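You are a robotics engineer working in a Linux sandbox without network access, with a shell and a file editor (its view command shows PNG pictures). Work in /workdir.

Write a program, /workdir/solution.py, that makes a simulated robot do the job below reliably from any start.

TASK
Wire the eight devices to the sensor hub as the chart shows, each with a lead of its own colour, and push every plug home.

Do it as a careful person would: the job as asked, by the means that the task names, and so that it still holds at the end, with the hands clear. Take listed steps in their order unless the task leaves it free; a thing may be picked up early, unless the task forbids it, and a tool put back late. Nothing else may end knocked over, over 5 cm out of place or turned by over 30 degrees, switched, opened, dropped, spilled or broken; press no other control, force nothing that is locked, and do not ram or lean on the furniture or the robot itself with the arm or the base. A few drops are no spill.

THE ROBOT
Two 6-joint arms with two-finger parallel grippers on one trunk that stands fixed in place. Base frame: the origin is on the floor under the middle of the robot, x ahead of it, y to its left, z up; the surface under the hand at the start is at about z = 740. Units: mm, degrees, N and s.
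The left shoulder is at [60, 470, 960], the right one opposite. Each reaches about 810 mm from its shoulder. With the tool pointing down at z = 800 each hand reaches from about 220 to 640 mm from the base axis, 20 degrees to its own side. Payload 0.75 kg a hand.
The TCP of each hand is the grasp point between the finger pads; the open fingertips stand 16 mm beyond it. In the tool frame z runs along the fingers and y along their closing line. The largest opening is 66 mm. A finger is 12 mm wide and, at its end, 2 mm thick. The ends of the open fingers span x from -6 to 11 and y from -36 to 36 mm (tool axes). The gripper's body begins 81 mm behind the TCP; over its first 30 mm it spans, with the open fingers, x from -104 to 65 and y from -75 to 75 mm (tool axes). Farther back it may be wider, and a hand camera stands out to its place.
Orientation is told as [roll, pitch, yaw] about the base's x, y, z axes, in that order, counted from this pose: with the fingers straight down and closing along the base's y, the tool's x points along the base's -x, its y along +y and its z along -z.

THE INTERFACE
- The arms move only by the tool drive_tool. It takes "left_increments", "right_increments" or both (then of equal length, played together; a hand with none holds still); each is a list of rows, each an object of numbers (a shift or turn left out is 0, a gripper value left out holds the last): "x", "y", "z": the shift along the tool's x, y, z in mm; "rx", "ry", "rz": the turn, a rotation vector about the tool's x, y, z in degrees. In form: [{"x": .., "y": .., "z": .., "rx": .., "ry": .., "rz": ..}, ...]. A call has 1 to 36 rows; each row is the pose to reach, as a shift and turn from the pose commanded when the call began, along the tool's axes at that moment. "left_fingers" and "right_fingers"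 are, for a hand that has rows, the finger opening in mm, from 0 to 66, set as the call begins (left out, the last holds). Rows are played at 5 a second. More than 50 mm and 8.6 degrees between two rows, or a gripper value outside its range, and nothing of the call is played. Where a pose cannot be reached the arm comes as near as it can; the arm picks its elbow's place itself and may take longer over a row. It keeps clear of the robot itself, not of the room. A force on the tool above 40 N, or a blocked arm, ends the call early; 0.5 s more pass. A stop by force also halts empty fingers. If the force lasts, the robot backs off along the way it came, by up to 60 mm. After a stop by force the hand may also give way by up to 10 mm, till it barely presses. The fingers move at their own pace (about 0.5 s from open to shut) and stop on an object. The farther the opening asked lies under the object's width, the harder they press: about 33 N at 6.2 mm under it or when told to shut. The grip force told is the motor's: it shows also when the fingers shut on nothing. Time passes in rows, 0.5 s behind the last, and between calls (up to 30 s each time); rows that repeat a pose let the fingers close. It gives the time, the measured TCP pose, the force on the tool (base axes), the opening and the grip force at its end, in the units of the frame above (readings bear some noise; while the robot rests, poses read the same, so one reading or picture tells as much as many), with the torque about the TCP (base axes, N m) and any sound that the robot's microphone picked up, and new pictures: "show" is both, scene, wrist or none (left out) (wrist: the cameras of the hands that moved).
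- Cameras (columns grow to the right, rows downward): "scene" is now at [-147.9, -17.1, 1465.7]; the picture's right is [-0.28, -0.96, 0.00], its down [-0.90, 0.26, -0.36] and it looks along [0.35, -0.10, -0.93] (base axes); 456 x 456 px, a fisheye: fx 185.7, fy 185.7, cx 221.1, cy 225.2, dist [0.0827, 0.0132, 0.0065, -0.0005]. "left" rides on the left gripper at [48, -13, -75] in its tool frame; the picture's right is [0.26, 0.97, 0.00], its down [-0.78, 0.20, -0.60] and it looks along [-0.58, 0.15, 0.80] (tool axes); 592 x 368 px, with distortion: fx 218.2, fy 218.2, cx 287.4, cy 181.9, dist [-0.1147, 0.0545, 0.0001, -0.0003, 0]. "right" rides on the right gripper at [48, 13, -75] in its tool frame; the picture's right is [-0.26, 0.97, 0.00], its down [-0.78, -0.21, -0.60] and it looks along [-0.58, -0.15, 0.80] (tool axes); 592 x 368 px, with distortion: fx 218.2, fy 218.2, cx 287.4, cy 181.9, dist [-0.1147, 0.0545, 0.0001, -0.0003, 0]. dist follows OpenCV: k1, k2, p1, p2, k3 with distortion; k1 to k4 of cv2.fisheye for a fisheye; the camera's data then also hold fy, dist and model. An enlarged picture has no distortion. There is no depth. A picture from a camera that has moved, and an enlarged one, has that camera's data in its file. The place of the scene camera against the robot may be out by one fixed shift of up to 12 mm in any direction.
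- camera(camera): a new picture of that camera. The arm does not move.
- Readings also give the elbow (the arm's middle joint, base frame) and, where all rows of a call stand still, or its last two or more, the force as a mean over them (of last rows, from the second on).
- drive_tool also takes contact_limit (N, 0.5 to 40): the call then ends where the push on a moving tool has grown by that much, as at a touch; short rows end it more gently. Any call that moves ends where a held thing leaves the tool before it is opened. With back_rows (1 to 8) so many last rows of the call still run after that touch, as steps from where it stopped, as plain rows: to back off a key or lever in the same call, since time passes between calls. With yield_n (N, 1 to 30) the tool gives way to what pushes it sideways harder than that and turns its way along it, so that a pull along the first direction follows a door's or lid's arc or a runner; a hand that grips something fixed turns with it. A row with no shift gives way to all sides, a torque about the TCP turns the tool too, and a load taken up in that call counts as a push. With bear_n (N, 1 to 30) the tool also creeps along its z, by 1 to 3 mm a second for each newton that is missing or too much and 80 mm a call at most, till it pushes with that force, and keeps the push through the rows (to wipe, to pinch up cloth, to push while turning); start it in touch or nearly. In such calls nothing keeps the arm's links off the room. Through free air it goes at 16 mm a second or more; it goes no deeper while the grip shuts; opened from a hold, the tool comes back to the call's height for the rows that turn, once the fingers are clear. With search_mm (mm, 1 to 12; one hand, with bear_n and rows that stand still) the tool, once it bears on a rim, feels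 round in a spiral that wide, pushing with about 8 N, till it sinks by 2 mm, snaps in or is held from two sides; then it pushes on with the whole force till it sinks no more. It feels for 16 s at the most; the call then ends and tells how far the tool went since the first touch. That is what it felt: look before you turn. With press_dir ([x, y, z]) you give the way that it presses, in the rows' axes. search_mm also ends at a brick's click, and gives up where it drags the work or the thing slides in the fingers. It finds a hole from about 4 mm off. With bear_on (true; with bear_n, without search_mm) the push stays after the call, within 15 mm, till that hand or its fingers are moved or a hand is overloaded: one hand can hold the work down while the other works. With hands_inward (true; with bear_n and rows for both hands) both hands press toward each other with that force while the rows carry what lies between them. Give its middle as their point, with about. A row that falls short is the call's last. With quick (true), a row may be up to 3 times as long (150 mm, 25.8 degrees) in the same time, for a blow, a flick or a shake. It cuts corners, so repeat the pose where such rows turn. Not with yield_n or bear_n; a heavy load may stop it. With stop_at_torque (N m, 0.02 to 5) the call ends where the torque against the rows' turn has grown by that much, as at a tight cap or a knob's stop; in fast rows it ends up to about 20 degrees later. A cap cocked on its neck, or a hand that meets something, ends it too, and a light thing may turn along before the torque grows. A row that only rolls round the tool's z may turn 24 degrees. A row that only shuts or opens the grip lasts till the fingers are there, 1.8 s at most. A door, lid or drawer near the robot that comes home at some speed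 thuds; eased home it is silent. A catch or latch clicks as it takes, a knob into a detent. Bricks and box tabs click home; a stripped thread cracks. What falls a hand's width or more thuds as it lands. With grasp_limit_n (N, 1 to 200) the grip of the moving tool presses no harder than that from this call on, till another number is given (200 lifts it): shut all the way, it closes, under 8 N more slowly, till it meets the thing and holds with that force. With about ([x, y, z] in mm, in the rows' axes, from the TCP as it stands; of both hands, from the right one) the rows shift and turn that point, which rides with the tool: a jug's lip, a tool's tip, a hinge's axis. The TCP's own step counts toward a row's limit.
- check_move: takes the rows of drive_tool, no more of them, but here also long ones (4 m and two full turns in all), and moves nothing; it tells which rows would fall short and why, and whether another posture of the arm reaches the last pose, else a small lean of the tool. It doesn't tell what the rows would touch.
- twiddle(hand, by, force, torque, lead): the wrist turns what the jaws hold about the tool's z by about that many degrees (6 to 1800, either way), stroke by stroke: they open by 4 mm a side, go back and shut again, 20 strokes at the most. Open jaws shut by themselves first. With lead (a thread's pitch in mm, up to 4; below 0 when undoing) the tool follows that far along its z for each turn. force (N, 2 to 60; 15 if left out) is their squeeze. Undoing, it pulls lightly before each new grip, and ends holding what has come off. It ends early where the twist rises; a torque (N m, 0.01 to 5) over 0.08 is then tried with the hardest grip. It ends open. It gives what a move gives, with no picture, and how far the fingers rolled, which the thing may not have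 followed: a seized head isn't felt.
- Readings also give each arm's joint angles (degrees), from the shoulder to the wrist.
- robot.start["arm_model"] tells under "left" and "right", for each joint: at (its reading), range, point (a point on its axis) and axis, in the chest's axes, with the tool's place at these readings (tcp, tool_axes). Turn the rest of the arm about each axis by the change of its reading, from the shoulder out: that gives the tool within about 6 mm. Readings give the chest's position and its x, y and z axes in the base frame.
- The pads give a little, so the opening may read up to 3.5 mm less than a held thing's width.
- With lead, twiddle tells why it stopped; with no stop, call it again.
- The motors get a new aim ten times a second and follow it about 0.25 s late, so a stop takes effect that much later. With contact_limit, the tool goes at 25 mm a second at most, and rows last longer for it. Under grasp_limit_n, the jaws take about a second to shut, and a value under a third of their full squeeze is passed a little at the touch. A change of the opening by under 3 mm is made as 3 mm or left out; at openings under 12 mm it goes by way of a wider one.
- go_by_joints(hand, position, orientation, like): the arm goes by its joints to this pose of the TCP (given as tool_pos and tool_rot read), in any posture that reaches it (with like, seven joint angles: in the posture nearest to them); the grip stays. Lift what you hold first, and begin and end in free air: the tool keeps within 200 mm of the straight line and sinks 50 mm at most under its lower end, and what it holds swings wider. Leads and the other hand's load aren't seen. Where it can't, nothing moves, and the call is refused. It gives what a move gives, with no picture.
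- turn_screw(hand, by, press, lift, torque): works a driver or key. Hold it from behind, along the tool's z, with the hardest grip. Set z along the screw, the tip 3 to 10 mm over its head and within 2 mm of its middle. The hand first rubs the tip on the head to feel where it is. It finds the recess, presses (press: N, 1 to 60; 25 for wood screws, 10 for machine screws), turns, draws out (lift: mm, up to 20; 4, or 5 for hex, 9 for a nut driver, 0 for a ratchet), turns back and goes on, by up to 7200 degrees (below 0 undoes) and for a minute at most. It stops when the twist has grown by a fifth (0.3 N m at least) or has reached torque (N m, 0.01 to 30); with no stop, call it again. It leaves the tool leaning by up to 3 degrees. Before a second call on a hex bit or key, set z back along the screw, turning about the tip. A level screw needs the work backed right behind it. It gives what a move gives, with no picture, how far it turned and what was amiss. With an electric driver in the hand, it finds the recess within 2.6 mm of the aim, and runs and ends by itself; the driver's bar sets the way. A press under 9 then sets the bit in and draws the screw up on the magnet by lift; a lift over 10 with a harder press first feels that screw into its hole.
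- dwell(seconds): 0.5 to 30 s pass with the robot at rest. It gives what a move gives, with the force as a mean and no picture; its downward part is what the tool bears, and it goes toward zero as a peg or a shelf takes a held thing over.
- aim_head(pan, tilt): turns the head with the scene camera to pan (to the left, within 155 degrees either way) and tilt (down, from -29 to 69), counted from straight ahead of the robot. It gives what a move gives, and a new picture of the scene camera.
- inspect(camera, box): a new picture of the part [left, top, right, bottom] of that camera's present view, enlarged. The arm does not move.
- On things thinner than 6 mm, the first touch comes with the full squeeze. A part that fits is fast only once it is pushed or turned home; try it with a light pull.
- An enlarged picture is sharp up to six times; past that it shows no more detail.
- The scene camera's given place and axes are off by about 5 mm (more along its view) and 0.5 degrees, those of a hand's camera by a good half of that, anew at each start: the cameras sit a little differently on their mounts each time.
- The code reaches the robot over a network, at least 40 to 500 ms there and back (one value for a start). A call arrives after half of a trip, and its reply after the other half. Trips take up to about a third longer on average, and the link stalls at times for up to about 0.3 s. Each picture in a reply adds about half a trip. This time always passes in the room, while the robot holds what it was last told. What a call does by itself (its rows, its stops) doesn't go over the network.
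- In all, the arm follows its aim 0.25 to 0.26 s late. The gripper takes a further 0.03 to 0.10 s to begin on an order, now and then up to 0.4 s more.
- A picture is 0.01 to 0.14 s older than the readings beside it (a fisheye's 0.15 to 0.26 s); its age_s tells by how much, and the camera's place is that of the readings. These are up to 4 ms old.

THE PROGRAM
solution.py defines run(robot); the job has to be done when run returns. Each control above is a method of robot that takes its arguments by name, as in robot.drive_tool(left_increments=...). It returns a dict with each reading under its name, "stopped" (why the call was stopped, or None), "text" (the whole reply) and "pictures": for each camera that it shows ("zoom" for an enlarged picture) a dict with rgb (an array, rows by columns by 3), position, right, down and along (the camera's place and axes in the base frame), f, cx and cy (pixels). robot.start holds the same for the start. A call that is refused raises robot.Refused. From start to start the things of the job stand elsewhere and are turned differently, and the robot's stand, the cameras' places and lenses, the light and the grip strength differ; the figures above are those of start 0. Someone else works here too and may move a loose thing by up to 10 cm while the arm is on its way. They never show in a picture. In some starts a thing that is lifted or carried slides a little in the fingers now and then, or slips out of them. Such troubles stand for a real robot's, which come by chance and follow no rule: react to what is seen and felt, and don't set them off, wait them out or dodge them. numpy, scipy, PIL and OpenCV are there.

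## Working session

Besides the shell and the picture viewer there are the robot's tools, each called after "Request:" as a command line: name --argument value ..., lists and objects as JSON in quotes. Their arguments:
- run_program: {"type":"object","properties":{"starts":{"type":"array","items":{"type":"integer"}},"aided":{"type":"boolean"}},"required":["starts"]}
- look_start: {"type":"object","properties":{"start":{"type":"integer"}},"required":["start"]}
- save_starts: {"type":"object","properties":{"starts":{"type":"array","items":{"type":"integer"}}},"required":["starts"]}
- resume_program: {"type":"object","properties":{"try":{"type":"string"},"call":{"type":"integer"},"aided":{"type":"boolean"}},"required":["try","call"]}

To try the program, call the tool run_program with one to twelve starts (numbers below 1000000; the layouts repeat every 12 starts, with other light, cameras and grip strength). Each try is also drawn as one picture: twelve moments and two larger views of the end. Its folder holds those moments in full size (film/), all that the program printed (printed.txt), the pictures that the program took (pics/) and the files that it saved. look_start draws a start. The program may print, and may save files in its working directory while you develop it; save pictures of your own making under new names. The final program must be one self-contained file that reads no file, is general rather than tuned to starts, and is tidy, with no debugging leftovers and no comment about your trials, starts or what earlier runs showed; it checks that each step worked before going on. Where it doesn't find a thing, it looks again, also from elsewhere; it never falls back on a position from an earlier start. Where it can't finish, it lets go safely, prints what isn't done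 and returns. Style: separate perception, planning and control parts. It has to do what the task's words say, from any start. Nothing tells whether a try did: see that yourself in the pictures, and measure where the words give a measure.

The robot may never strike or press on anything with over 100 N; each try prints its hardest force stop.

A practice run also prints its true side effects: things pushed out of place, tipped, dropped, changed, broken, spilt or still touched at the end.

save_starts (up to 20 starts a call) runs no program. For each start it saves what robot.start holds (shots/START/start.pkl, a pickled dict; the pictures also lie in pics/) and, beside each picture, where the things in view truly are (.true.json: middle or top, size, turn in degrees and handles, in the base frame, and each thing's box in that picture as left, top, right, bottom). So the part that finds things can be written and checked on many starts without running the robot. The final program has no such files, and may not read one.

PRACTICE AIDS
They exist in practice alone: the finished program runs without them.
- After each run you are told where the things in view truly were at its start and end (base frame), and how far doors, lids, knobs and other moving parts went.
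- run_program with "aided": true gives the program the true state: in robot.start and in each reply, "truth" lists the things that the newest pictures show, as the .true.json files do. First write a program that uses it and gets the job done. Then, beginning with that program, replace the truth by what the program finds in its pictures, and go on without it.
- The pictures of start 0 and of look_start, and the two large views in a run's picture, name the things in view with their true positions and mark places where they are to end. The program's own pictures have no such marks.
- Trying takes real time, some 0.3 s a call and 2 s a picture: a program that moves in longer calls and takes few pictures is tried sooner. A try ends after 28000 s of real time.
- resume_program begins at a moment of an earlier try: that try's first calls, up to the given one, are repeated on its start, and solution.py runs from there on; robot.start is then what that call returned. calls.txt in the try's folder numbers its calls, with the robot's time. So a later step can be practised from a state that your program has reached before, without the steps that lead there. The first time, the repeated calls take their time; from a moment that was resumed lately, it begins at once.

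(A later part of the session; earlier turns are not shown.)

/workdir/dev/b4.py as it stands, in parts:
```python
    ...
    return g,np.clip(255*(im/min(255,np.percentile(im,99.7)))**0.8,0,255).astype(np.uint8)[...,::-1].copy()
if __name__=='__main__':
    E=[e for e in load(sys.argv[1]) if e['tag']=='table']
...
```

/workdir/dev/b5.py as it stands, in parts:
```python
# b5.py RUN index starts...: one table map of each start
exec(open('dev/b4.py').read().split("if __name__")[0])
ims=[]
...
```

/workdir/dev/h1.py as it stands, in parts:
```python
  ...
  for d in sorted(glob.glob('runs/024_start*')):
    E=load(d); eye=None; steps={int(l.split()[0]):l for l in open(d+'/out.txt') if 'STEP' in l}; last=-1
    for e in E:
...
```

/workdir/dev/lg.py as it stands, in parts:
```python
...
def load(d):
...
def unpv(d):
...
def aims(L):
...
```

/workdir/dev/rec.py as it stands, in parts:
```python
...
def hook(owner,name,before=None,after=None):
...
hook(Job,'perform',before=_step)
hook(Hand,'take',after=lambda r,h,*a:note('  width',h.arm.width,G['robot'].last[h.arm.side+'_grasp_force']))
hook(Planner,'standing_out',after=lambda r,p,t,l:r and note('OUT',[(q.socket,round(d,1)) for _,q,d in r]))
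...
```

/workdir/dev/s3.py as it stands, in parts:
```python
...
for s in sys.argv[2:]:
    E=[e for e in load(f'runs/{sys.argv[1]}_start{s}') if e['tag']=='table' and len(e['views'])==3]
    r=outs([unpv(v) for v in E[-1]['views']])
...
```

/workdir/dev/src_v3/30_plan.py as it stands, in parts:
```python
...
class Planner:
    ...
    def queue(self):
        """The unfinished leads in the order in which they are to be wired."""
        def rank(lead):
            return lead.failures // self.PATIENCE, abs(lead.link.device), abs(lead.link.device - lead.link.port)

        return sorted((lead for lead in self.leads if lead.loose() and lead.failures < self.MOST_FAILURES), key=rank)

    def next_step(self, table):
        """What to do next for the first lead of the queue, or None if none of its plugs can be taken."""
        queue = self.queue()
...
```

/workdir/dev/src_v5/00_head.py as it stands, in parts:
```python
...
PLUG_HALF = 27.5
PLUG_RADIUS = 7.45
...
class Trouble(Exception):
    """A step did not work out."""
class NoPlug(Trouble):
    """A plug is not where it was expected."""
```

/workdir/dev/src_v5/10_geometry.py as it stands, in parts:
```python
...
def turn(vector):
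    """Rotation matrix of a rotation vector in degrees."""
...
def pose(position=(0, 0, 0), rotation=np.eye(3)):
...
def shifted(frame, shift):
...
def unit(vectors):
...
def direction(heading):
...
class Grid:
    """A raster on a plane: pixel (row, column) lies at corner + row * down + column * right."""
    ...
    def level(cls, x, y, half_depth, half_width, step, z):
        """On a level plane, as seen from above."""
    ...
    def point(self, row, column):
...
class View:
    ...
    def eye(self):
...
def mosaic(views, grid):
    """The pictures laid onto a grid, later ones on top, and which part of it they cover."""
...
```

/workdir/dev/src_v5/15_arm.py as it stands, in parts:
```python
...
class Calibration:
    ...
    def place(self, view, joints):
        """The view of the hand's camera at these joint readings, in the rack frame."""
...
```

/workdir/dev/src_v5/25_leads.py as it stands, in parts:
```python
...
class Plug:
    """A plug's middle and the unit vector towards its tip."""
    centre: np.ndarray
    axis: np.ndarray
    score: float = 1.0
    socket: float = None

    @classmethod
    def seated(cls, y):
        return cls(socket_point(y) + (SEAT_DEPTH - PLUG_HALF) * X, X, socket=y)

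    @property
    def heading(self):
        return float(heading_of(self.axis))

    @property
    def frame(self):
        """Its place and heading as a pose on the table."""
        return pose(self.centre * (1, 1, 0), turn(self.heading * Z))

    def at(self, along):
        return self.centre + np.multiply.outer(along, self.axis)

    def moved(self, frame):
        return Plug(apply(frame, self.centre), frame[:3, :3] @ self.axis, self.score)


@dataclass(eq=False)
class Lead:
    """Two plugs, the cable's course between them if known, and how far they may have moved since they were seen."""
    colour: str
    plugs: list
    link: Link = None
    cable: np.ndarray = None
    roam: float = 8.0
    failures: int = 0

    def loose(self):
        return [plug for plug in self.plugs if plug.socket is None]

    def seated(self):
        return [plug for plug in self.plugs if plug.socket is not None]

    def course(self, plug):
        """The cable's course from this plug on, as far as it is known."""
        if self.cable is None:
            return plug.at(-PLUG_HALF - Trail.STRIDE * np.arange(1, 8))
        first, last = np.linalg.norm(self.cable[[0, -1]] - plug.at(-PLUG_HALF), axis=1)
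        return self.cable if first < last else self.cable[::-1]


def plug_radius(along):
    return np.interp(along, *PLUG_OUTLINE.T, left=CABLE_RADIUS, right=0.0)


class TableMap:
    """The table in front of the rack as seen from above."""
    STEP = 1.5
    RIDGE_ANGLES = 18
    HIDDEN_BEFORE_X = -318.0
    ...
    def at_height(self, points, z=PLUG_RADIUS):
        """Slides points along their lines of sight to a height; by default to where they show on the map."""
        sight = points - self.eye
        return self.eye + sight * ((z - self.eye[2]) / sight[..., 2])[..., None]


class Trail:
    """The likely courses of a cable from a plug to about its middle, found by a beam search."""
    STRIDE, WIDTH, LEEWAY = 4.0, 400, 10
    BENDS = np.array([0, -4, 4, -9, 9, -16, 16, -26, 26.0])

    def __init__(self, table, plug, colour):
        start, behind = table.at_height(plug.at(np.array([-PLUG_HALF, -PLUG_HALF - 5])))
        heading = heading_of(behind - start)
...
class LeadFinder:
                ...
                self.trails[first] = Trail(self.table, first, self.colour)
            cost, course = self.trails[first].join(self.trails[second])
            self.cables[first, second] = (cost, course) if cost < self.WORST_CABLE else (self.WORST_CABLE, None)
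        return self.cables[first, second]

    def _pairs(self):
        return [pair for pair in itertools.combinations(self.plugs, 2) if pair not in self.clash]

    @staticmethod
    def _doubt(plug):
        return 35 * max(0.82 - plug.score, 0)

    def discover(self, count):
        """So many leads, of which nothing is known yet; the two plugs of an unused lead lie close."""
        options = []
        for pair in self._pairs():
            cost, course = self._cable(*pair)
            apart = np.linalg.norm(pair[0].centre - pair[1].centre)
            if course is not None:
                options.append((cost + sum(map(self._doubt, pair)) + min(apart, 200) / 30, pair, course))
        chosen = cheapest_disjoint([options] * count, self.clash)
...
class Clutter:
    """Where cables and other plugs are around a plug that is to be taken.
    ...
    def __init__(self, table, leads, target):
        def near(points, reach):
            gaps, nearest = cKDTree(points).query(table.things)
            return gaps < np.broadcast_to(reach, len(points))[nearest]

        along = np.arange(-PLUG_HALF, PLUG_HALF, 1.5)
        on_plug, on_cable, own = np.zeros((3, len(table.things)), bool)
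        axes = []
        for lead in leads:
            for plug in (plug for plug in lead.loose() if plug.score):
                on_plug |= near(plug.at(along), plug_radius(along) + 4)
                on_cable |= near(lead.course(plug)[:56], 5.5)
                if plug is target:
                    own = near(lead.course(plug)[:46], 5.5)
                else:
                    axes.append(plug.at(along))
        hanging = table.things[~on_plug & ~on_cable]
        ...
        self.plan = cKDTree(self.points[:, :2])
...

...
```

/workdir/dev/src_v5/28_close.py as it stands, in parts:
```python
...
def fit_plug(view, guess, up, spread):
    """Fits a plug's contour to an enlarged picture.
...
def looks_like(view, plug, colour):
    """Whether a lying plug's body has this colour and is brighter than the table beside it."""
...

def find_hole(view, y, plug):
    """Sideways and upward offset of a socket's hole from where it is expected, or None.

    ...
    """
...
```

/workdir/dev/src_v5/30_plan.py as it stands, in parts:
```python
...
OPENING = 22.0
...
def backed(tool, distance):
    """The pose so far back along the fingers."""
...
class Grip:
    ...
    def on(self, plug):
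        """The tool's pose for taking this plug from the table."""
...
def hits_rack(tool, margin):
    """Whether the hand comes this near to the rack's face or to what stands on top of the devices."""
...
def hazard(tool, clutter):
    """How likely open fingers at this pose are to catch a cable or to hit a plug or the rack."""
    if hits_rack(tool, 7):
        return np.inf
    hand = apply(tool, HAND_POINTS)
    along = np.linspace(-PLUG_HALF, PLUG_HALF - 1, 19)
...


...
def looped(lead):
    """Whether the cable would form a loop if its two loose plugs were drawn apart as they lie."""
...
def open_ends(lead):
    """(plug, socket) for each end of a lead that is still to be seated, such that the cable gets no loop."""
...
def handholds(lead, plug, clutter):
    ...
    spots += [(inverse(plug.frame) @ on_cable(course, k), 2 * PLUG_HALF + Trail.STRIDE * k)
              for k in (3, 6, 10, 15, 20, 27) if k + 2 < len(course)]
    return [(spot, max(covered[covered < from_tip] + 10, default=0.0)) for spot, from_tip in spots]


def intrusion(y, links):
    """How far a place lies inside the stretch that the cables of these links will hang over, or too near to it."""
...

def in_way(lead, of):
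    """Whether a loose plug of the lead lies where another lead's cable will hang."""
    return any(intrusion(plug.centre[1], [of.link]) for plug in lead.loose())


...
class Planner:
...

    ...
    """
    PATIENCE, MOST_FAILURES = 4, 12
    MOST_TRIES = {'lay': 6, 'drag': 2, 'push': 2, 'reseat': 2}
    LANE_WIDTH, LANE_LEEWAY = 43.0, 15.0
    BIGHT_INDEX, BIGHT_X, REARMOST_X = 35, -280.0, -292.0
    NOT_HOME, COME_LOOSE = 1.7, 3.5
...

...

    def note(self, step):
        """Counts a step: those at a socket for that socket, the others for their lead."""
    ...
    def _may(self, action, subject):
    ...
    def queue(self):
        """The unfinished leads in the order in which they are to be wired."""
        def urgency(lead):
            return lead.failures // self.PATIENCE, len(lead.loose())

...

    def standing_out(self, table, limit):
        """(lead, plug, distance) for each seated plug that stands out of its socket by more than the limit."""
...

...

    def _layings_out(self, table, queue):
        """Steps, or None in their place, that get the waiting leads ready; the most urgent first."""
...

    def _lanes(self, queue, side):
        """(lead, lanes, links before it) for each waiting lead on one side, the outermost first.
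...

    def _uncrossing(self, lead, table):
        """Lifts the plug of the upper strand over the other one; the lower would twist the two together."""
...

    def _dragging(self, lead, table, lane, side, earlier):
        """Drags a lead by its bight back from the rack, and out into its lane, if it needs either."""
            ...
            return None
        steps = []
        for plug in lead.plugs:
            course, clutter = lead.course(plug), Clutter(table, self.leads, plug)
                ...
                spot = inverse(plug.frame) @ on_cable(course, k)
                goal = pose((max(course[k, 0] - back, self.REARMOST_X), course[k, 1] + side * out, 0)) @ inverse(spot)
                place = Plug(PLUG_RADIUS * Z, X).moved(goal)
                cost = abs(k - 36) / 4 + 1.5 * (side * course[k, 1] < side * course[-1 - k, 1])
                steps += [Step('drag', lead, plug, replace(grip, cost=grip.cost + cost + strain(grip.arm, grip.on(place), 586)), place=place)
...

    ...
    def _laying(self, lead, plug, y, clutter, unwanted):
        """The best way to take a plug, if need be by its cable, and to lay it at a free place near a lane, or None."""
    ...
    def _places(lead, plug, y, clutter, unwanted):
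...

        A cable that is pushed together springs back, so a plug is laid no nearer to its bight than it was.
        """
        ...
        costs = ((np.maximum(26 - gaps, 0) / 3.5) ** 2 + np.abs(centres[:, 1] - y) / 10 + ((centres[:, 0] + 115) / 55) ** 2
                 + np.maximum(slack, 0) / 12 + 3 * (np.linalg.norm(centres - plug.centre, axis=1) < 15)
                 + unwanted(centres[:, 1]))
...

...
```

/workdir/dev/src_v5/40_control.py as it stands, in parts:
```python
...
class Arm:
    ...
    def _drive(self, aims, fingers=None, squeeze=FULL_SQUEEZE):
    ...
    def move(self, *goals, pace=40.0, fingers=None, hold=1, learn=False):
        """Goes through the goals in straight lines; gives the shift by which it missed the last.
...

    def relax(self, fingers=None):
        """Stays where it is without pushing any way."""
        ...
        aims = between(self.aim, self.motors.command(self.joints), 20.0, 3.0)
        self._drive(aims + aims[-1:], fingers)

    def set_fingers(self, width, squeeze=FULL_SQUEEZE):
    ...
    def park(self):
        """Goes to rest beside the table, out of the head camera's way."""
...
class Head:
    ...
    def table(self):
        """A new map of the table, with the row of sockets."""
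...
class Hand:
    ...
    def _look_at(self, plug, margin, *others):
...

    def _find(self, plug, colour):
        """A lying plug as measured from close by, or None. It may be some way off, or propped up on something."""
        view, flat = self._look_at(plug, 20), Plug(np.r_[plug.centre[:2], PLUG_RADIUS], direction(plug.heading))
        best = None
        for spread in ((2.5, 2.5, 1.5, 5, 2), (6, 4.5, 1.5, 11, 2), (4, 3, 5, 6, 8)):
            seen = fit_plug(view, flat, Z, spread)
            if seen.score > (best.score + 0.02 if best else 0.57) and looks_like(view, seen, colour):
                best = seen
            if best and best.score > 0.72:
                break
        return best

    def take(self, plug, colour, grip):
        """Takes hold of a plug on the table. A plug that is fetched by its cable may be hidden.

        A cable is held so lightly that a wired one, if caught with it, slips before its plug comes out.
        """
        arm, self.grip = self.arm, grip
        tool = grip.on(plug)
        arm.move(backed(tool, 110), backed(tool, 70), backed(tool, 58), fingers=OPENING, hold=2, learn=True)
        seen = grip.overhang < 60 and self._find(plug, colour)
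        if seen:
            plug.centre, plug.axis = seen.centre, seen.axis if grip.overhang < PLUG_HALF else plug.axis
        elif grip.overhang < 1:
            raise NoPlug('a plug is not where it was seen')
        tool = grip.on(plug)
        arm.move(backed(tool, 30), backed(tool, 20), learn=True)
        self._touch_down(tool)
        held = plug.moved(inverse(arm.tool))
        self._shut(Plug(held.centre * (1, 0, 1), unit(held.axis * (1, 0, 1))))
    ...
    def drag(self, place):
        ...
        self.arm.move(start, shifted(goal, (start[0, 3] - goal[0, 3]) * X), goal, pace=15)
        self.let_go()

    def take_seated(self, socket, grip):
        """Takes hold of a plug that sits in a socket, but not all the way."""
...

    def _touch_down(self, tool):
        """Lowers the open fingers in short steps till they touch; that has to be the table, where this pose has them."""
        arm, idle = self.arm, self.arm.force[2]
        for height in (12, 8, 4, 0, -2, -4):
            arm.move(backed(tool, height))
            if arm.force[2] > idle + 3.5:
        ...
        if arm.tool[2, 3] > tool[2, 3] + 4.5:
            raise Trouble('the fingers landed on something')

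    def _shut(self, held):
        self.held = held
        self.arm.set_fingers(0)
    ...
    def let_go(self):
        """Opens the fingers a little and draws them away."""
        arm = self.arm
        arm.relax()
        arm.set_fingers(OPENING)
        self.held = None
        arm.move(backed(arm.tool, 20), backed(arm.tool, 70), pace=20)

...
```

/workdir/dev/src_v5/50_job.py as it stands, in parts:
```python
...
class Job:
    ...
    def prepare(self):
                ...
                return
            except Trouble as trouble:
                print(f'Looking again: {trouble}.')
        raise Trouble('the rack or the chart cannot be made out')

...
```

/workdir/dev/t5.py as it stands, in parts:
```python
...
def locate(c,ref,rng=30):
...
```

View /tmp/m.png

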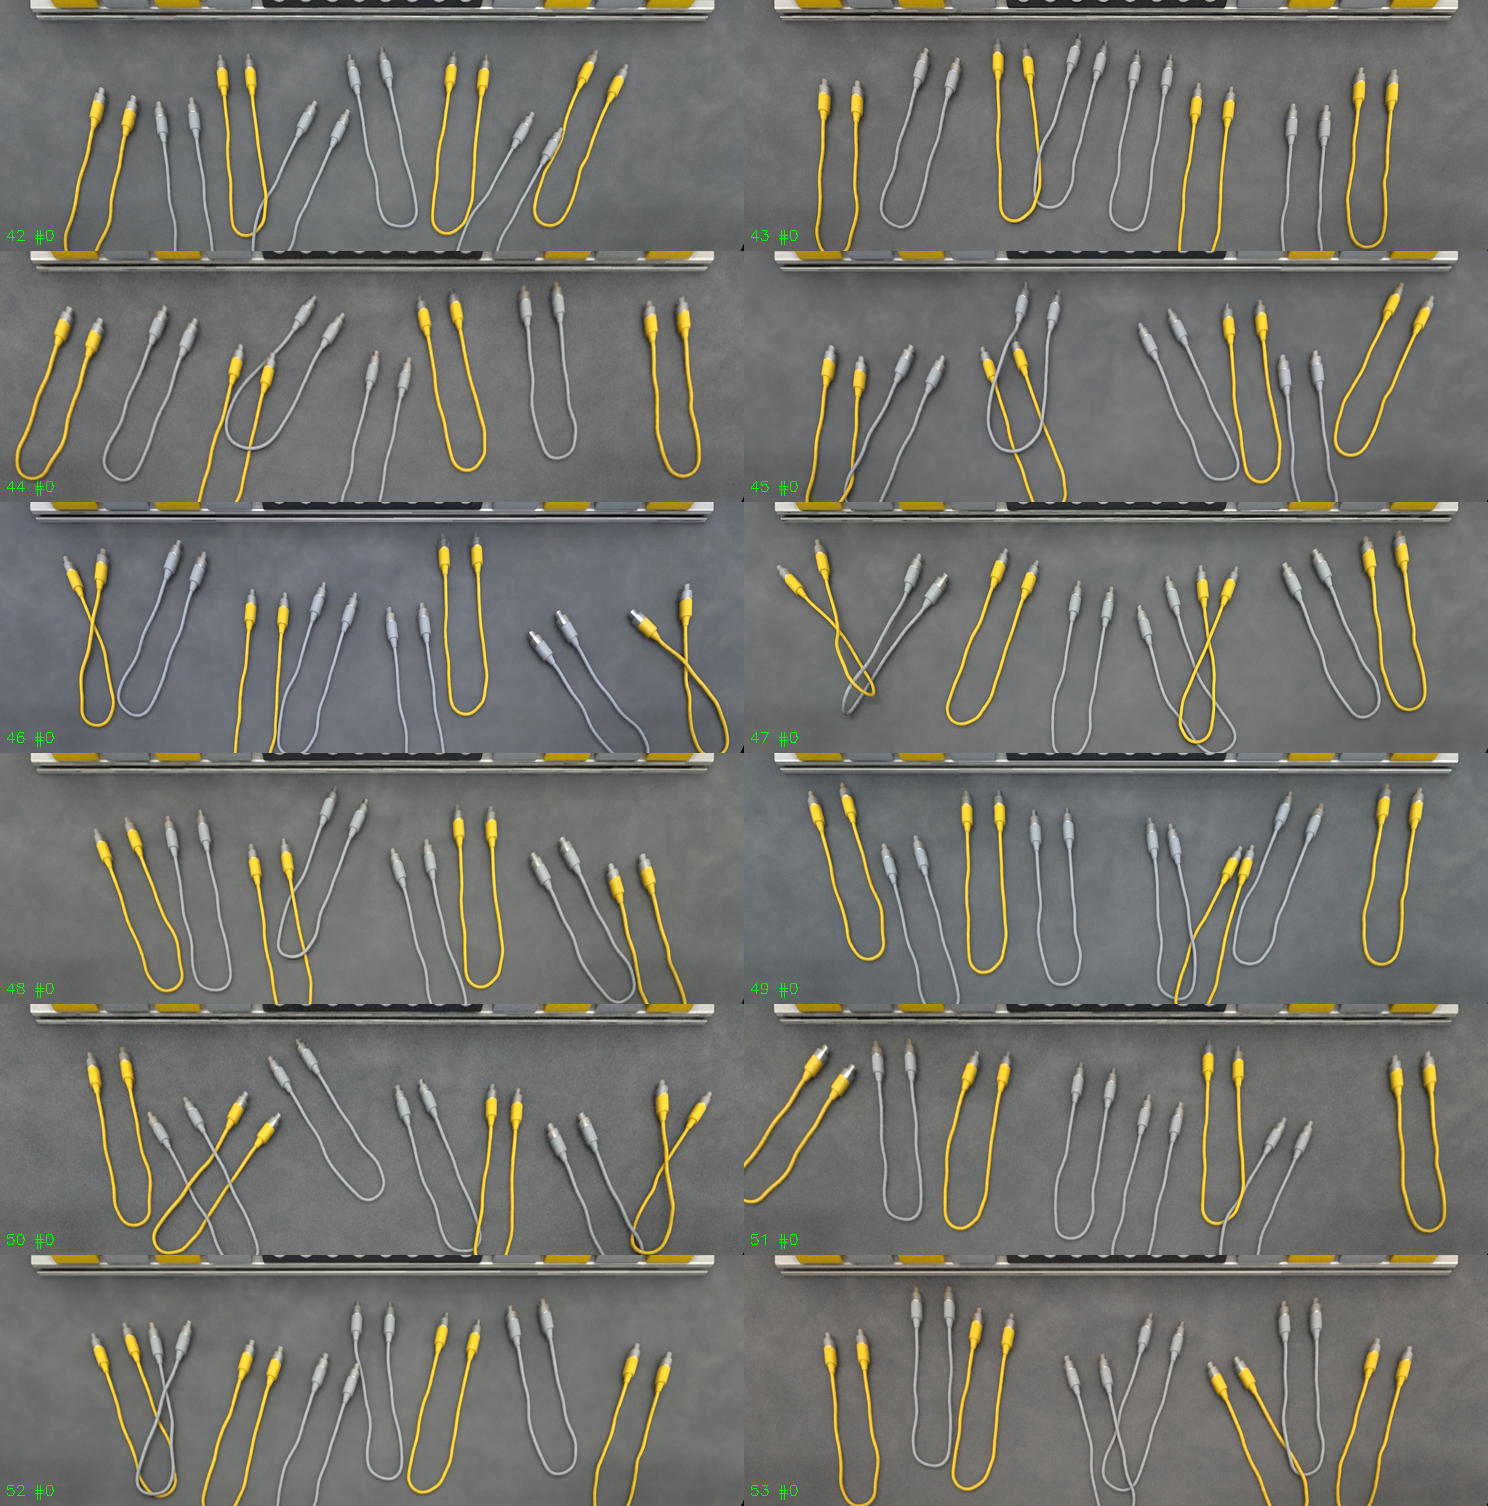

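```bash
cd /workdir && cat > dev/b8.py <<'EOF'
# b8.py RUN starts...: the table map before the first seat step of each start
exec(open('dev/b4.py').read().split("if __name__")[0])
ims=[]
for s in sys.argv[2:]:
    d=f'runs/{sys.argv[1]}_start{s}'
    n=[int(l.split()[0]) for l in open(d+'/out.txt') if 'STEP seat' in l][0]
    E=[e for e in load(d) if e['tag']=='table' and e['n']<=n]; k=len(E)-1
    g=Grid.level(-150,0,175,520,1.4,PLUG_RADIUS); f=Grid(g.point(-.25,-.25),g.down/2,g.right/2,2*np.array(g.shape))
    im=cv2.resize(mosaic([unpv(v) for v in E[k]['views']],f)[0],g.shape[::-1],interpolation=cv2.INTER_AREA)
    im=np.clip(255*(im/min(255,np.percentile(im,99.7)))**0.8,0,255).astype(np.uint8)[...,::-1].copy()
    cv2.putText(im,'%s #%d'%(s,k),(5,240),0,.5,(0,255,0)); ims.append(im)
if len(ims)%2: ims.append(ims[0]*0)
cv2.imwrite('/tmp/m.png',np.vstack([np.hstack(ims[i:i+2]) for i in range(0,len(ims),2)]))
EOF
python dev/b8.py 024 42 43 44 45 46 47 48 49 50 51 52 53
```

```text
(no output)
```

View /tmp/m.png

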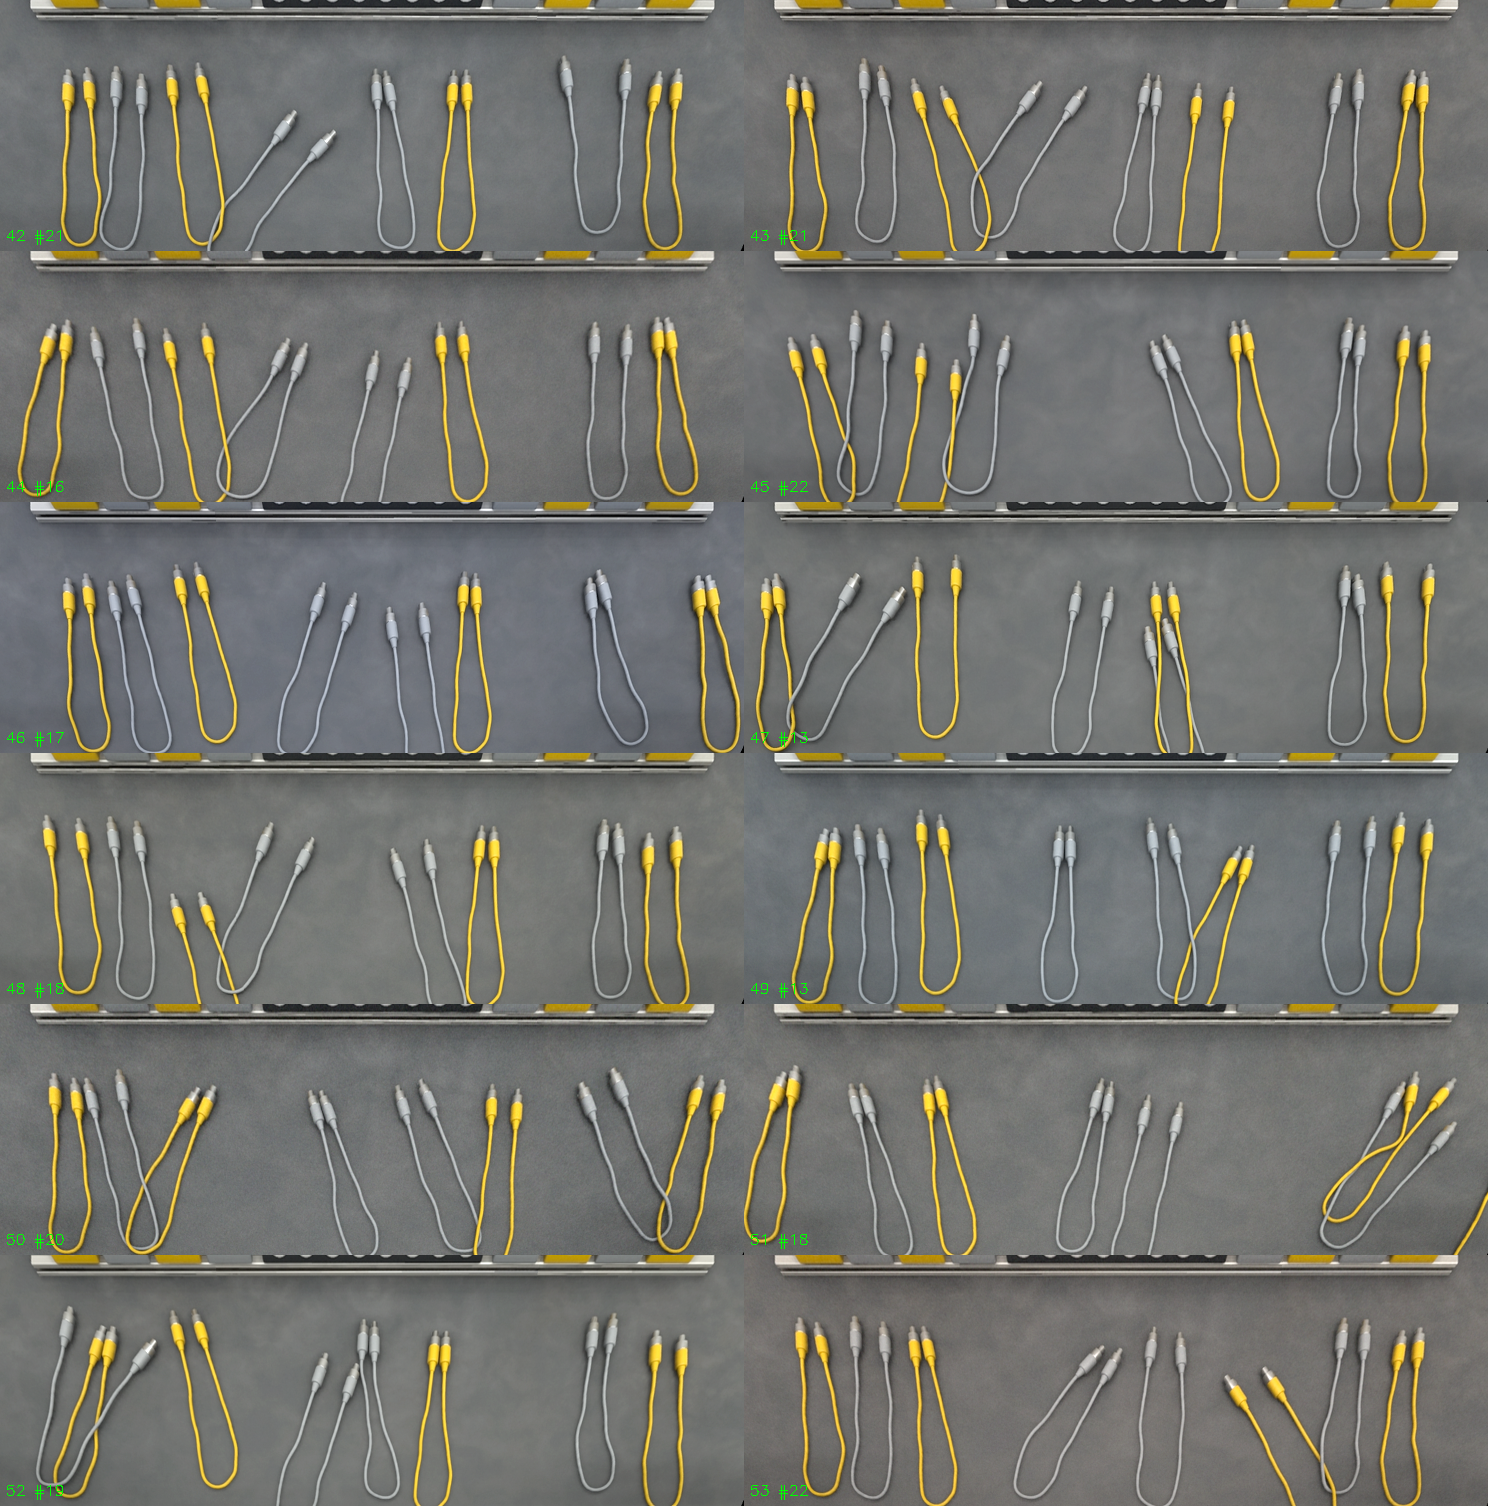

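```bash
cd /workdir && cat > dev/k1.py <<'EOF'
import re,glob,sys,numpy as np
rows=[]
for d in sorted(glob.glob('runs/%s_start*'%sys.argv[1])):
    L=open(d+'/out.txt').read().split('\n')
    for i,l in enumerate(L):
        if 'STEP' in l and 'push' not in l:
            mv=[];j=i+1;res=None
            while j<len(L) and 'STEP' not in L[j]:
                if ' move ' in L[j]: mv.append([float(x) for x in re.findall(r'-?\d+\.?\d*',L[j].split('move')[1].replace('j4',''))])
                if ' width ' in L[j]: res='ok %s'%L[j].split()[3]; break
                if 'TROUBLE' in L[j]: res='stop' if 'stopped' in L[j] else 'other'; break
                j+=1
            if len(mv)>2 and res!='other': rows.append((res,mv[-1][8]-mv[1][8],mv[-1][8]-mv[-2][8],mv[-1][5],len(mv)-2,np.linalg.norm(mv[-1][6:9]),float(re.search(r'spot (-?\d+)',l).group(1)),d[-2:],l.split()[0]))
for r in rows:
    if r[0]=='stop': print(r[0],np.round(r[1:7],1),r[7:])
A=np.array([r[1:7] for r in rows if r[0]!='stop']); print(np.percentile(A,(5,25,50,75,95),axis=0).round(1))
EOF
python dev/k1.py 024
```

```text
stop [12.8 10.  -2.4  5.  23.3  0. ] ('42', '274')
stop [  10.3   10.3   -1.4    5.    13.7 -175. ] ('43', '136')
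stop [  14.6   14.1   -1.4    5.    19.4 -166. ] ('48', '309')
stop [  10.7    9.9   -2.1    5.    14.7 -175. ] ('51', '226')
stop [   4.3    5.    -0.8    4.     8.9 -175. ] ('52', '100')
stop [  18.    14.7   -1.7    5.    21.8 -159. ] ('52', '201')
stop [  10.3    9.1   -1.8    5.    14.  -175. ] ('52', '323')
stop [ 6.3  3.4 -2.6  6.  18.5  0. ] ('52', '459')
stop [  17.8   15.7   -1.4    5.    22.3 -175. ] ('53', '48')
[[   3.3    1.5   -3.8    4.     7.6 -175. ]
 [   4.3    3.    -2.7    5.    10.9  -37.8]
 [   5.5    4.2   -2.     5.    13.2    0. ]
 [   7.2    5.7   -1.2    6.    15.5    0. ]
 [  10.     9.    -0.3    6.    18.9    0. ]]
```

```bash
cd /workdir && python - <<'EOF'
import re
def sub(path, old, new):
    s=open(path).read()
    assert s.count(old)==1, (path, old, s.count(old))
    open(path,'w').write(s.replace(old,new))

sub('src/00_head.py','''    """A plug is not where it was expected."""
''','''    """A plug is not where it was expected."""


class Propped(Trouble):
    """A plug that was thought to lie flat turns out to stand on its tip."""
''')

sub('src/25_leads.py','''    @property
    def frame(self):
        """Its place and heading as a pose on the table."""
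        return pose(self.centre * (1, 1, 0), turn(self.heading * Z))
''','''    @property
    def pitch(self):
        """How far its tip points down."""
        return -math.degrees(math.asin(self.axis[2]))

    @property
    def propped(self):
        """Whether it rests on its tip, with its rear held up by the cable."""
        return self.pitch > 9

    @property
    def frame(self):
        """Its pose, with the origin where the table is under a plug that lies flat."""
        if self.propped:
            return pose(self.centre, turn(self.heading * Z) @ turn(self.pitch * Y)) @ pose(-PLUG_RADIUS * Z)
        return pose(self.centre * (1, 1, 0), turn(self.heading * Z))
''')
sub('src/25_leads.py','''        return self.cable if first < last else self.cable[::-1]

''','''        return self.cable if first < last else self.cable[::-1]

    def outline(self):
        """Points along its plugs and its cable."""
        along = np.arange(-PLUG_HALF, PLUG_HALF, Trail.STRIDE)
        return np.vstack([points for plug in self.plugs for points in (plug.at(along), self.course(plug))])

    def touches(self, other):
        return cKDTree(other.outline()).query(self.outline())[0].min() < 12

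''')
sub('src/25_leads.py','''        return self.eye + sight * ((z - self.eye[2]) / sight[..., 2])[..., None]
''','''        return self.eye + sight * ((z - self.eye[2]) / sight[..., 2])[..., None]

    def tipped(self, plug, pitch):
        """The plug that rests on its tip with this pitch, if it shows on the map where this one does."""
        rear, centre, tip = self.at_height(plug.at(np.array([-PLUG_HALF, 0, PLUG_HALF])))
        cos, sin = direction(pitch)[:2]
        drop, axis = (centre - self.eye) * sin / (self.eye[2] - centre[2]), unit(tip - rear)
        return Plug(self.at_height(centre, max(PLUG_HALF * sin + plug_radius(PLUG_HALF) * cos, PLUG_RADIUS)),
                    drop + axis * (math.sqrt((drop @ axis) ** 2 + 1 - drop @ drop) - drop @ axis))
''')
sub('src/25_leads.py','''        return 35 * max(0.82 - plug.score, 0)''','''        return 70 * max(0.8 - plug.score, 0)''')
sub('src/25_leads.py','''near(plug.at(along), plug_radius(along) + 4)''','''near(table.at_height(plug.at(along)), plug_radius(along) + 4)''')

sub('src/28_close.py','''def find_hole(view, y, plug):''','''def locate(view, table, plug, colour):
    """A plug of the map as a close view shows it, or None.

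    It may be some way off, lie on top of something, or be propped up by its cable.
    """
    expected = plug if plug.propped else table.tipped(plug, 0)
    trials = [(expected, spread, 0.0) for spread in ((2.5, 2.5, 1.5, 5, 2), (6, 4.5, 1.5, 11, 2), (4, 3, 5, 6, 8))]
    trials += [(table.tipped(plug, pitch), (4, 3, 1.5, 6, 3), 0.015) for pitch in (12, 22, 32)]
    best = None
    for guess, spread, doubt in trials:
        seen = fit_plug(view, guess, Z, spread)
        if seen.score - doubt > (best.score + 0.02 if best else 0.57) and looks_like(view, seen, colour):
            best = seen
        if best and best.score > 0.72:
            break
    return best


def find_hole(view, y, plug):''')

# ---- control
sub('src/40_control.py','''    def _find(self, plug, colour):
        """A lying plug as measured from close by, or None. It may be some way off, or propped up on something."""
        view, flat = self._look_at(plug, 20), Plug(np.r_[plug.centre[:2], PLUG_RADIUS], direction(plug.heading))
        best = None
        for spread in ((2.5, 2.5, 1.5, 5, 2), (6, 4.5, 1.5, 11, 2), (4, 3, 5, 6, 8)):
            seen = fit_plug(view, flat, Z, spread)
            if seen.score > (best.score + 0.02 if best else 0.57) and looks_like(view, seen, colour):
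                best = seen
            if best and best.score > 0.72:
                break
        return best

    def take(self, plug, colour, grip):
        """Takes hold of a plug on the table. A plug that is fetched by its cable may be hidden.

        A cable is held so lightly that a wired one, if caught with it, slips before its plug comes out.
        """
        arm, self.grip = self.arm, grip
        tool = grip.on(plug)
        arm.move(backed(tool, 110), backed(tool, 70), backed(tool, 58), fingers=OPENING, hold=2, learn=True)
        seen = grip.overhang < 60 and self._find(plug, colour)
        if seen:
            plug.centre, plug.axis = seen.centre, seen.axis if grip.overhang < PLUG_HALF else plug.axis
        elif grip.overhang < 1:
            raise NoPlug('a plug is not where it was seen')
        tool = grip.on(plug)
        arm.move(backed(tool, 30), backed(tool, 20), learn=True)
        self._touch_down(tool)
''','''    def approach(self, plug, grip, table, colour):
        """Goes above a plug on the table and measures it from there. One that is fetched by its cable may be hidden."""
        tool, self.grip = grip.on(plug), grip
        self.arm.move(backed(tool, 110), backed(tool, 70), backed(tool, 58), fingers=OPENING, hold=2, learn=True)
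        seen = grip.overhang < 60 and locate(self._look_at(plug, 20), table, plug, colour)
        if seen:
            was_propped = plug.propped
            plug.centre, plug.axis = seen.centre, seen.axis if grip.overhang < PLUG_HALF else plug.axis
            if plug.propped and not was_propped:
                raise Propped('a plug rests on its tip')
        elif grip.overhang < 1:
            raise NoPlug('a plug is not where it was seen')

    def take(self, plug):
        """Takes hold of the plug that was approached.

        A cable is held so lightly that a wired one, if caught with it, slips before its plug comes out.
        """
        arm, tool = self.arm, self.grip.on(plug)
        arm.move(backed(tool, 30), backed(tool, 20), learn=True)
        self._touch_down(tool, (12, 8, 4, 0) if plug.propped else (12, 8, 4, 0, -2, -4))
''')
sub('src/40_control.py','''    def _touch_down(self, tool):
        """Lowers the open fingers in short steps till they touch; that has to be the table, where this pose has them."""
        arm, idle = self.arm, self.arm.force[2]
        for height in (12, 8, 4, 0, -2, -4):
''','''    def _touch_down(self, tool, heights):
        """Lowers the open fingers in short steps till they touch, which must not be well above this pose."""
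        arm, idle = self.arm, self.arm.force[2]
        for height in heights:
''')
sub('src/40_control.py','''            raise Trouble('the fingers landed on something')
''','''            raise Trouble('the fingers landed on something')
        if arm.force[2] > idle + 8:
            arm.move(shifted(arm.tool, 0.3 * Z))
''')
sub('src/40_control.py','''        """Opens the fingers a little and draws them away."""
        arm = self.arm
        arm.relax()
        arm.set_fingers(OPENING)
        self.held = None
''','''        """Opens the fingers a little and draws them away. A stop by force halts the fingers, too."""
        arm, self.held = self.arm, None
        for _ in range(5):
            with contextlib.suppress(Trouble):
                arm.relax()
            with contextlib.suppress(Trouble):
                arm.set_fingers(OPENING)
            if arm.width > OPENING - 3:
                break
''')
sub('src/40_control.py','''            self.let_go()
        self.held = None
''','''            self.let_go()
''')
sub('src/40_control.py','''    def relax(self, fingers=None):''','''    def relax(self):''')
sub('src/40_control.py','''        self._drive(aims + aims[-1:], fingers)''','''        self._drive(aims + aims[-1:])''')

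# ---- job
sub('src/50_job.py','''    @staticmethod
    def carry_out(step, hand):
        if step.plug.socket is None:
            hand.take(step.plug, step.lead.colour, step.grip)
''','''    def carry_out(self, step, hand):
        if step.plug.socket is None:
            hand.approach(step.plug, step.grip, self.table, step.lead.colour)
            hand.take(step.plug)
''')
sub('src/50_job.py','''        except Trouble as trouble:
            print(f'Trying again: {trouble}.')
''','''        except Propped:
            lead.failures += 0.5
            return hand.arm.park()
        except Trouble as trouble:
            print(f'Trying again: {trouble}.')
''')
sub('src/25_leads.py','failures: int = 0','failures: float = 0')

# ---- planning
sub('src/30_plan.py','''    if hits_rack(tool, 7):
        return np.inf
    hand''','''    if any(hits_rack(backed(tool, distance), 7) for distance in (0, 55, 110)):
        return np.inf
    hand''')
sub('src/30_plan.py','''if k + 2 < len(course)]''','''if k + 2 < len(course) and not plug.propped]''')
sub('src/30_plan.py','''def in_way(lead, of):
    """Whether a loose plug of the lead lies where another lead's cable will hang."""
    return any(intrusion(plug.centre[1], [of.link]) for plug in lead.loose())
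''','''def rank(lead):
    """Inner devices come first, and of two such the one that is nearer to its port."""
    return abs(lead.link.device), abs(lead.link.device - lead.link.port)
''')
s=open('src/30_plan.py').read()
a=s.index('        def urgency(lead):'); b=s.index('    def standing_out')
s=s[:a]+'''        return sorted((lead for lead in self.leads if lead.loose() and lead.failures < self.MOST_FAILURES),
                      key=lambda lead: (lead.failures // self.PATIENCE, len(lead.loose()), rank(lead)))

'''+s[b:]
a=s.index('    def _layings_out'); b=s.index('    def _uncrossing')
s=s[:a]+'''    def _lanes(self, side):
        """For each lead on one side, from the inside out, the two lanes in which its plugs wait."""
        ranked, outer = sorted(self.leads, key=rank), -np.inf
        for k, lead in enumerate(ranked):
            if side * lead.link.device > 0:
                edge = max([outer] + [side * y for other in ranked[:k] for y in (other.link.device, other.link.port)])
                inner = max(edge + self.LANE_WIDTH, (side * (lead.link.device + lead.link.port) - self.LANE_WIDTH) / 2)
                outer = inner + self.LANE_WIDTH
                yield lead, sorted((side * inner, side * outer))

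    def _layings_out(self, table, queue):
        """Steps, or None in their place, that get the waiting leads ready; the most urgent first.

        Leads move outwards beginning with the outermost, then inwards beginning with the innermost.
        """
        for side in (1, -1):
            waiting = [(lead, lanes) for lead, lanes in self._lanes(side) if not lead.seated() and lead.failures < self.PATIENCE]
            for way, leads in ((side, waiting[::-1]), (-side, waiting)):
                for lead, lanes in leads:
                    yield from self._laying_out(table, lead, lanes, way, [other.link for other in queue[:queue.index(lead)]])

    def _laying_out(self, table, lead, lanes, way, links):
        """Steps that move a lead one way into its lanes, if it touches another or is in the way of these links."""
        outwards = way * lead.link.device > 0
        tangled = any(lead.touches(other) for other in self.leads if other is not lead and not other.seated())
        in_way = outwards and (any(way * link.device > 0 for link in links)
                               or any(intrusion(plug.centre[1], links) for plug in lead.plugs))
        if looped(lead) and self._may('lay', lead):
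            yield self._uncrossing(lead, table)
        if lead.cable is not None and self._may('drag', lead):
            spine = (lead.cable + lead.cable[::-1])[self.BIGHT_INDEX:len(lead.cable) // 2] / 2
            back, astray = max(spine[0, 0] - self.BIGHT_X, 0), way * (np.mean(lanes) - spine[:, 1])
            if (astray.max() > (self.LANE_LEEWAY if tangled else 50 if in_way else np.inf)
                    or back > (20 + 15 * self.tries['drag', lead] if in_way else 60)):
                yield self._dragging(lead, table, back, way * max(astray[0], 0) * (tangled or in_way))
        for (plug, _), lane in sorted(zip(open_ends(lead), lanes), key=lambda entry: -way * entry[1]):
            leeway = self.LANE_LEEWAY if in_way else 25 if tangled and not outwards else np.inf
            if plug.score and way * (lane - plug.centre[1]) > leeway and self._may('lay', lead):
                step = self._laying(lead, plug, lane, Clutter(table, self.leads, plug),
                                    lambda y: np.minimum(intrusion(y, links), 30) / 5)
                yield step and way * (step.place.centre[1] - plug.centre[1]) > 9 and step

'''+s[b:]
a=s.index('    def _dragging'); b=s.index('        steps = []\n        for plug in lead.plugs:')
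s=s[:a]+'''    def _dragging(self, lead, table, back, sideways):
        """Drags a lead by its bight so far back from the rack and so far to the left, best by the leading strand."""
'''+s[b:]
open('src/30_plan.py','w').write(s)
sub('src/30_plan.py','course[k, 1] + side * out, 0)','course[k, 1] + sideways, 0)')
sub('src/30_plan.py','1.5 * (side * course[k, 1] < side * course[-1 - k, 1])','1.5 * (sideways * (course[k, 1] - course[-1 - k, 1]) < 0)')
sub('src/30_plan.py',"'drag': 2,","'drag': 3,")
sub('src/30_plan.py',"35, -280.0, -292.0","35, -272.0, -292.0")
sub('src/30_plan.py',"+ np.maximum(slack, 0) / 12 +","+ np.maximum(slack / 12, -slack / 30) +")
sub('src/30_plan.py',"laid no nearer to its bight than it was.","laid about as far from its bight as it was.")
sub('dev/rec.py',"hook(Hand,'take',","hook(Hand,'approach',after=lambda r,h,p,*a:p.propped and note('  propped',p.pitch))\nhook(Hand,'take',")
EOF
bash dev/mk.sh dev/rec.py && cat dev/mock.py
```

```text
import sys,pickle,time,os; sys.path.insert(0,'/tmp')
import sol; from sol import *
np.set_printoptions(suppress=True,linewidth=200,precision=1)
def layouts():
    if not os.path.exists('/tmp/layouts.pkl'):
        out=[]
        for s in range(12):
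            L=pickle.load(open(f'runs/004_start{s}/log.pkl','rb'))
            V=[View(r['pictures']['zoom']) for r in L if 'zoom' in r['pictures']]
            H=fit_head(V[1:3],find_hub(V[0])); V=[v.moved(H) for v in V]; T=TableMap(V)
            h=Head(None); h.frame=H
            out.append((h.base(),[(l.colour,[(p.centre,p.axis) for p in l.plugs],l.cable) for c in T.plugs for l in LeadFinder(T,c).discover(4)]))
        pickle.dump(out,open('/tmp/layouts.pkl','wb'))
    return pickle.load(open('/tmp/layouts.pkl','rb'))
class Mock:
    Refused=KeyError
    def __init__(s):
        s.start=pickle.load(open('shots/0/start.pkl','rb')); s.r={k:v for k,v in s.start.items() if k!='pictures'}; s.a={h:Arm(s,h) for h in('left','right')}; s.rows=0; s.calls=0; s.minb=99; s.maxj=0
    def put(s,h,T):
        a=s.a[h]; q=a.kinematics.solve(T,a.joints); assert q is not None; s.maxj=max(s.maxj,np.abs(q-a.joints).max()); a.joints=q; a.aim=T; s.minb=min(s.minb,q[4])
        s.r[h+'_tool_pos']=T[:3,3]; s.r[h+'_tool_rot']=Rotation.from_matrix(T[:3,:3]@FINGERS_DOWN).as_euler('xyz',degrees=True); s.r[h+'_joint angles']=np.insert(q,2,0)
    def drive_tool(s,**k):
        s.calls+=1
        for h in s.a:
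            A=s.a[h].aim; last=A; assert len(k.get(h+'_increments',[0]))>0
            for w in k.get(h+'_increments',[]):
                T=A@small_pose([w[c] for c in('x','y','z','rx','ry','rz')]); d=difference(T,last); assert np.linalg.norm(d[:3])<50 and np.linalg.norm(d[3:])<8.6; last=T; s.put(h,T); s.rows+=1
            if h+'_fingers' in k: s.r[h+'_gripper_width']=max(k[h+'_fingers'],13.5)
        s.r["left_ft_force"]=s.r["right_ft_force"]=np.zeros(3); return dict(s.r,stopped=None,text="snap")
    def go_by_joints(s,**k): return dict(s.r,stopped=None,text='')
LINKS=[Link(d,PORT_Y[p-1],{'Y':'yellow','G':'grey'}[c]) for d,p,c in zip(DEVICE_Y,(2,4,5,1,3,8,6,7),'YGYGGYGY')]
def make(n):
    base,L=layouts()[n]; R=Mock(); job=Job(R)
    for a in job.arms: a.park(); a.calibration=Calibration(a.kinematics,base,a.calibration.given_mount); a.motors.SAG=a.motors.FRICTION=a.motors.LOADED_FRICTION=np.zeros(6); a.motors.STIFFNESS=np.full(6,1e3)
    job.links=LINKS; job.leads=[Lead(c,[Plug(*p) for p in ps],cable=cb) for c,ps,cb in L]; assign_links(job.leads,LINKS); return R,job,base
if __name__=='__main__':
    sol.fit_plug=lambda v,g,*a:Plug(g.centre,g.axis,.8); sol.find_hole=lambda *a:np.zeros(2)
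    class FV:
        rgb=None
        def project(s,p): return p
    Arm.look=lambda s,*a:FV(); sol.bilinear=lambda *a:None; Job.survey=lambda s:None
    w=Job.wire
    def wire(s,lead,plug,socket,g):
        sol.colour_name=lambda c:lead.colour; R.minb=99; R.maxj=0; w(s,lead,plug,socket,g); print('%d%s%d/%d/%d c%.0f b%.0f j%.0f'%(socket,g.arm.side[0].upper(),g.lean,abs(g.roll),abs(g.socket_roll),g.cost,R.minb,R.maxj),end='; ')
    Job.wire=wire
    for n in range(12):
        R,job,base=make(n); print('\nlayout',n,base[:3,3],turn_vector(base[:3,:3])[2].round(1)); job.work()
        print('\n  left over',[(l.link.device,p.centre,round(p.heading)) for l in job.leads for p in l.loose()],R.rows,R.calls)
```

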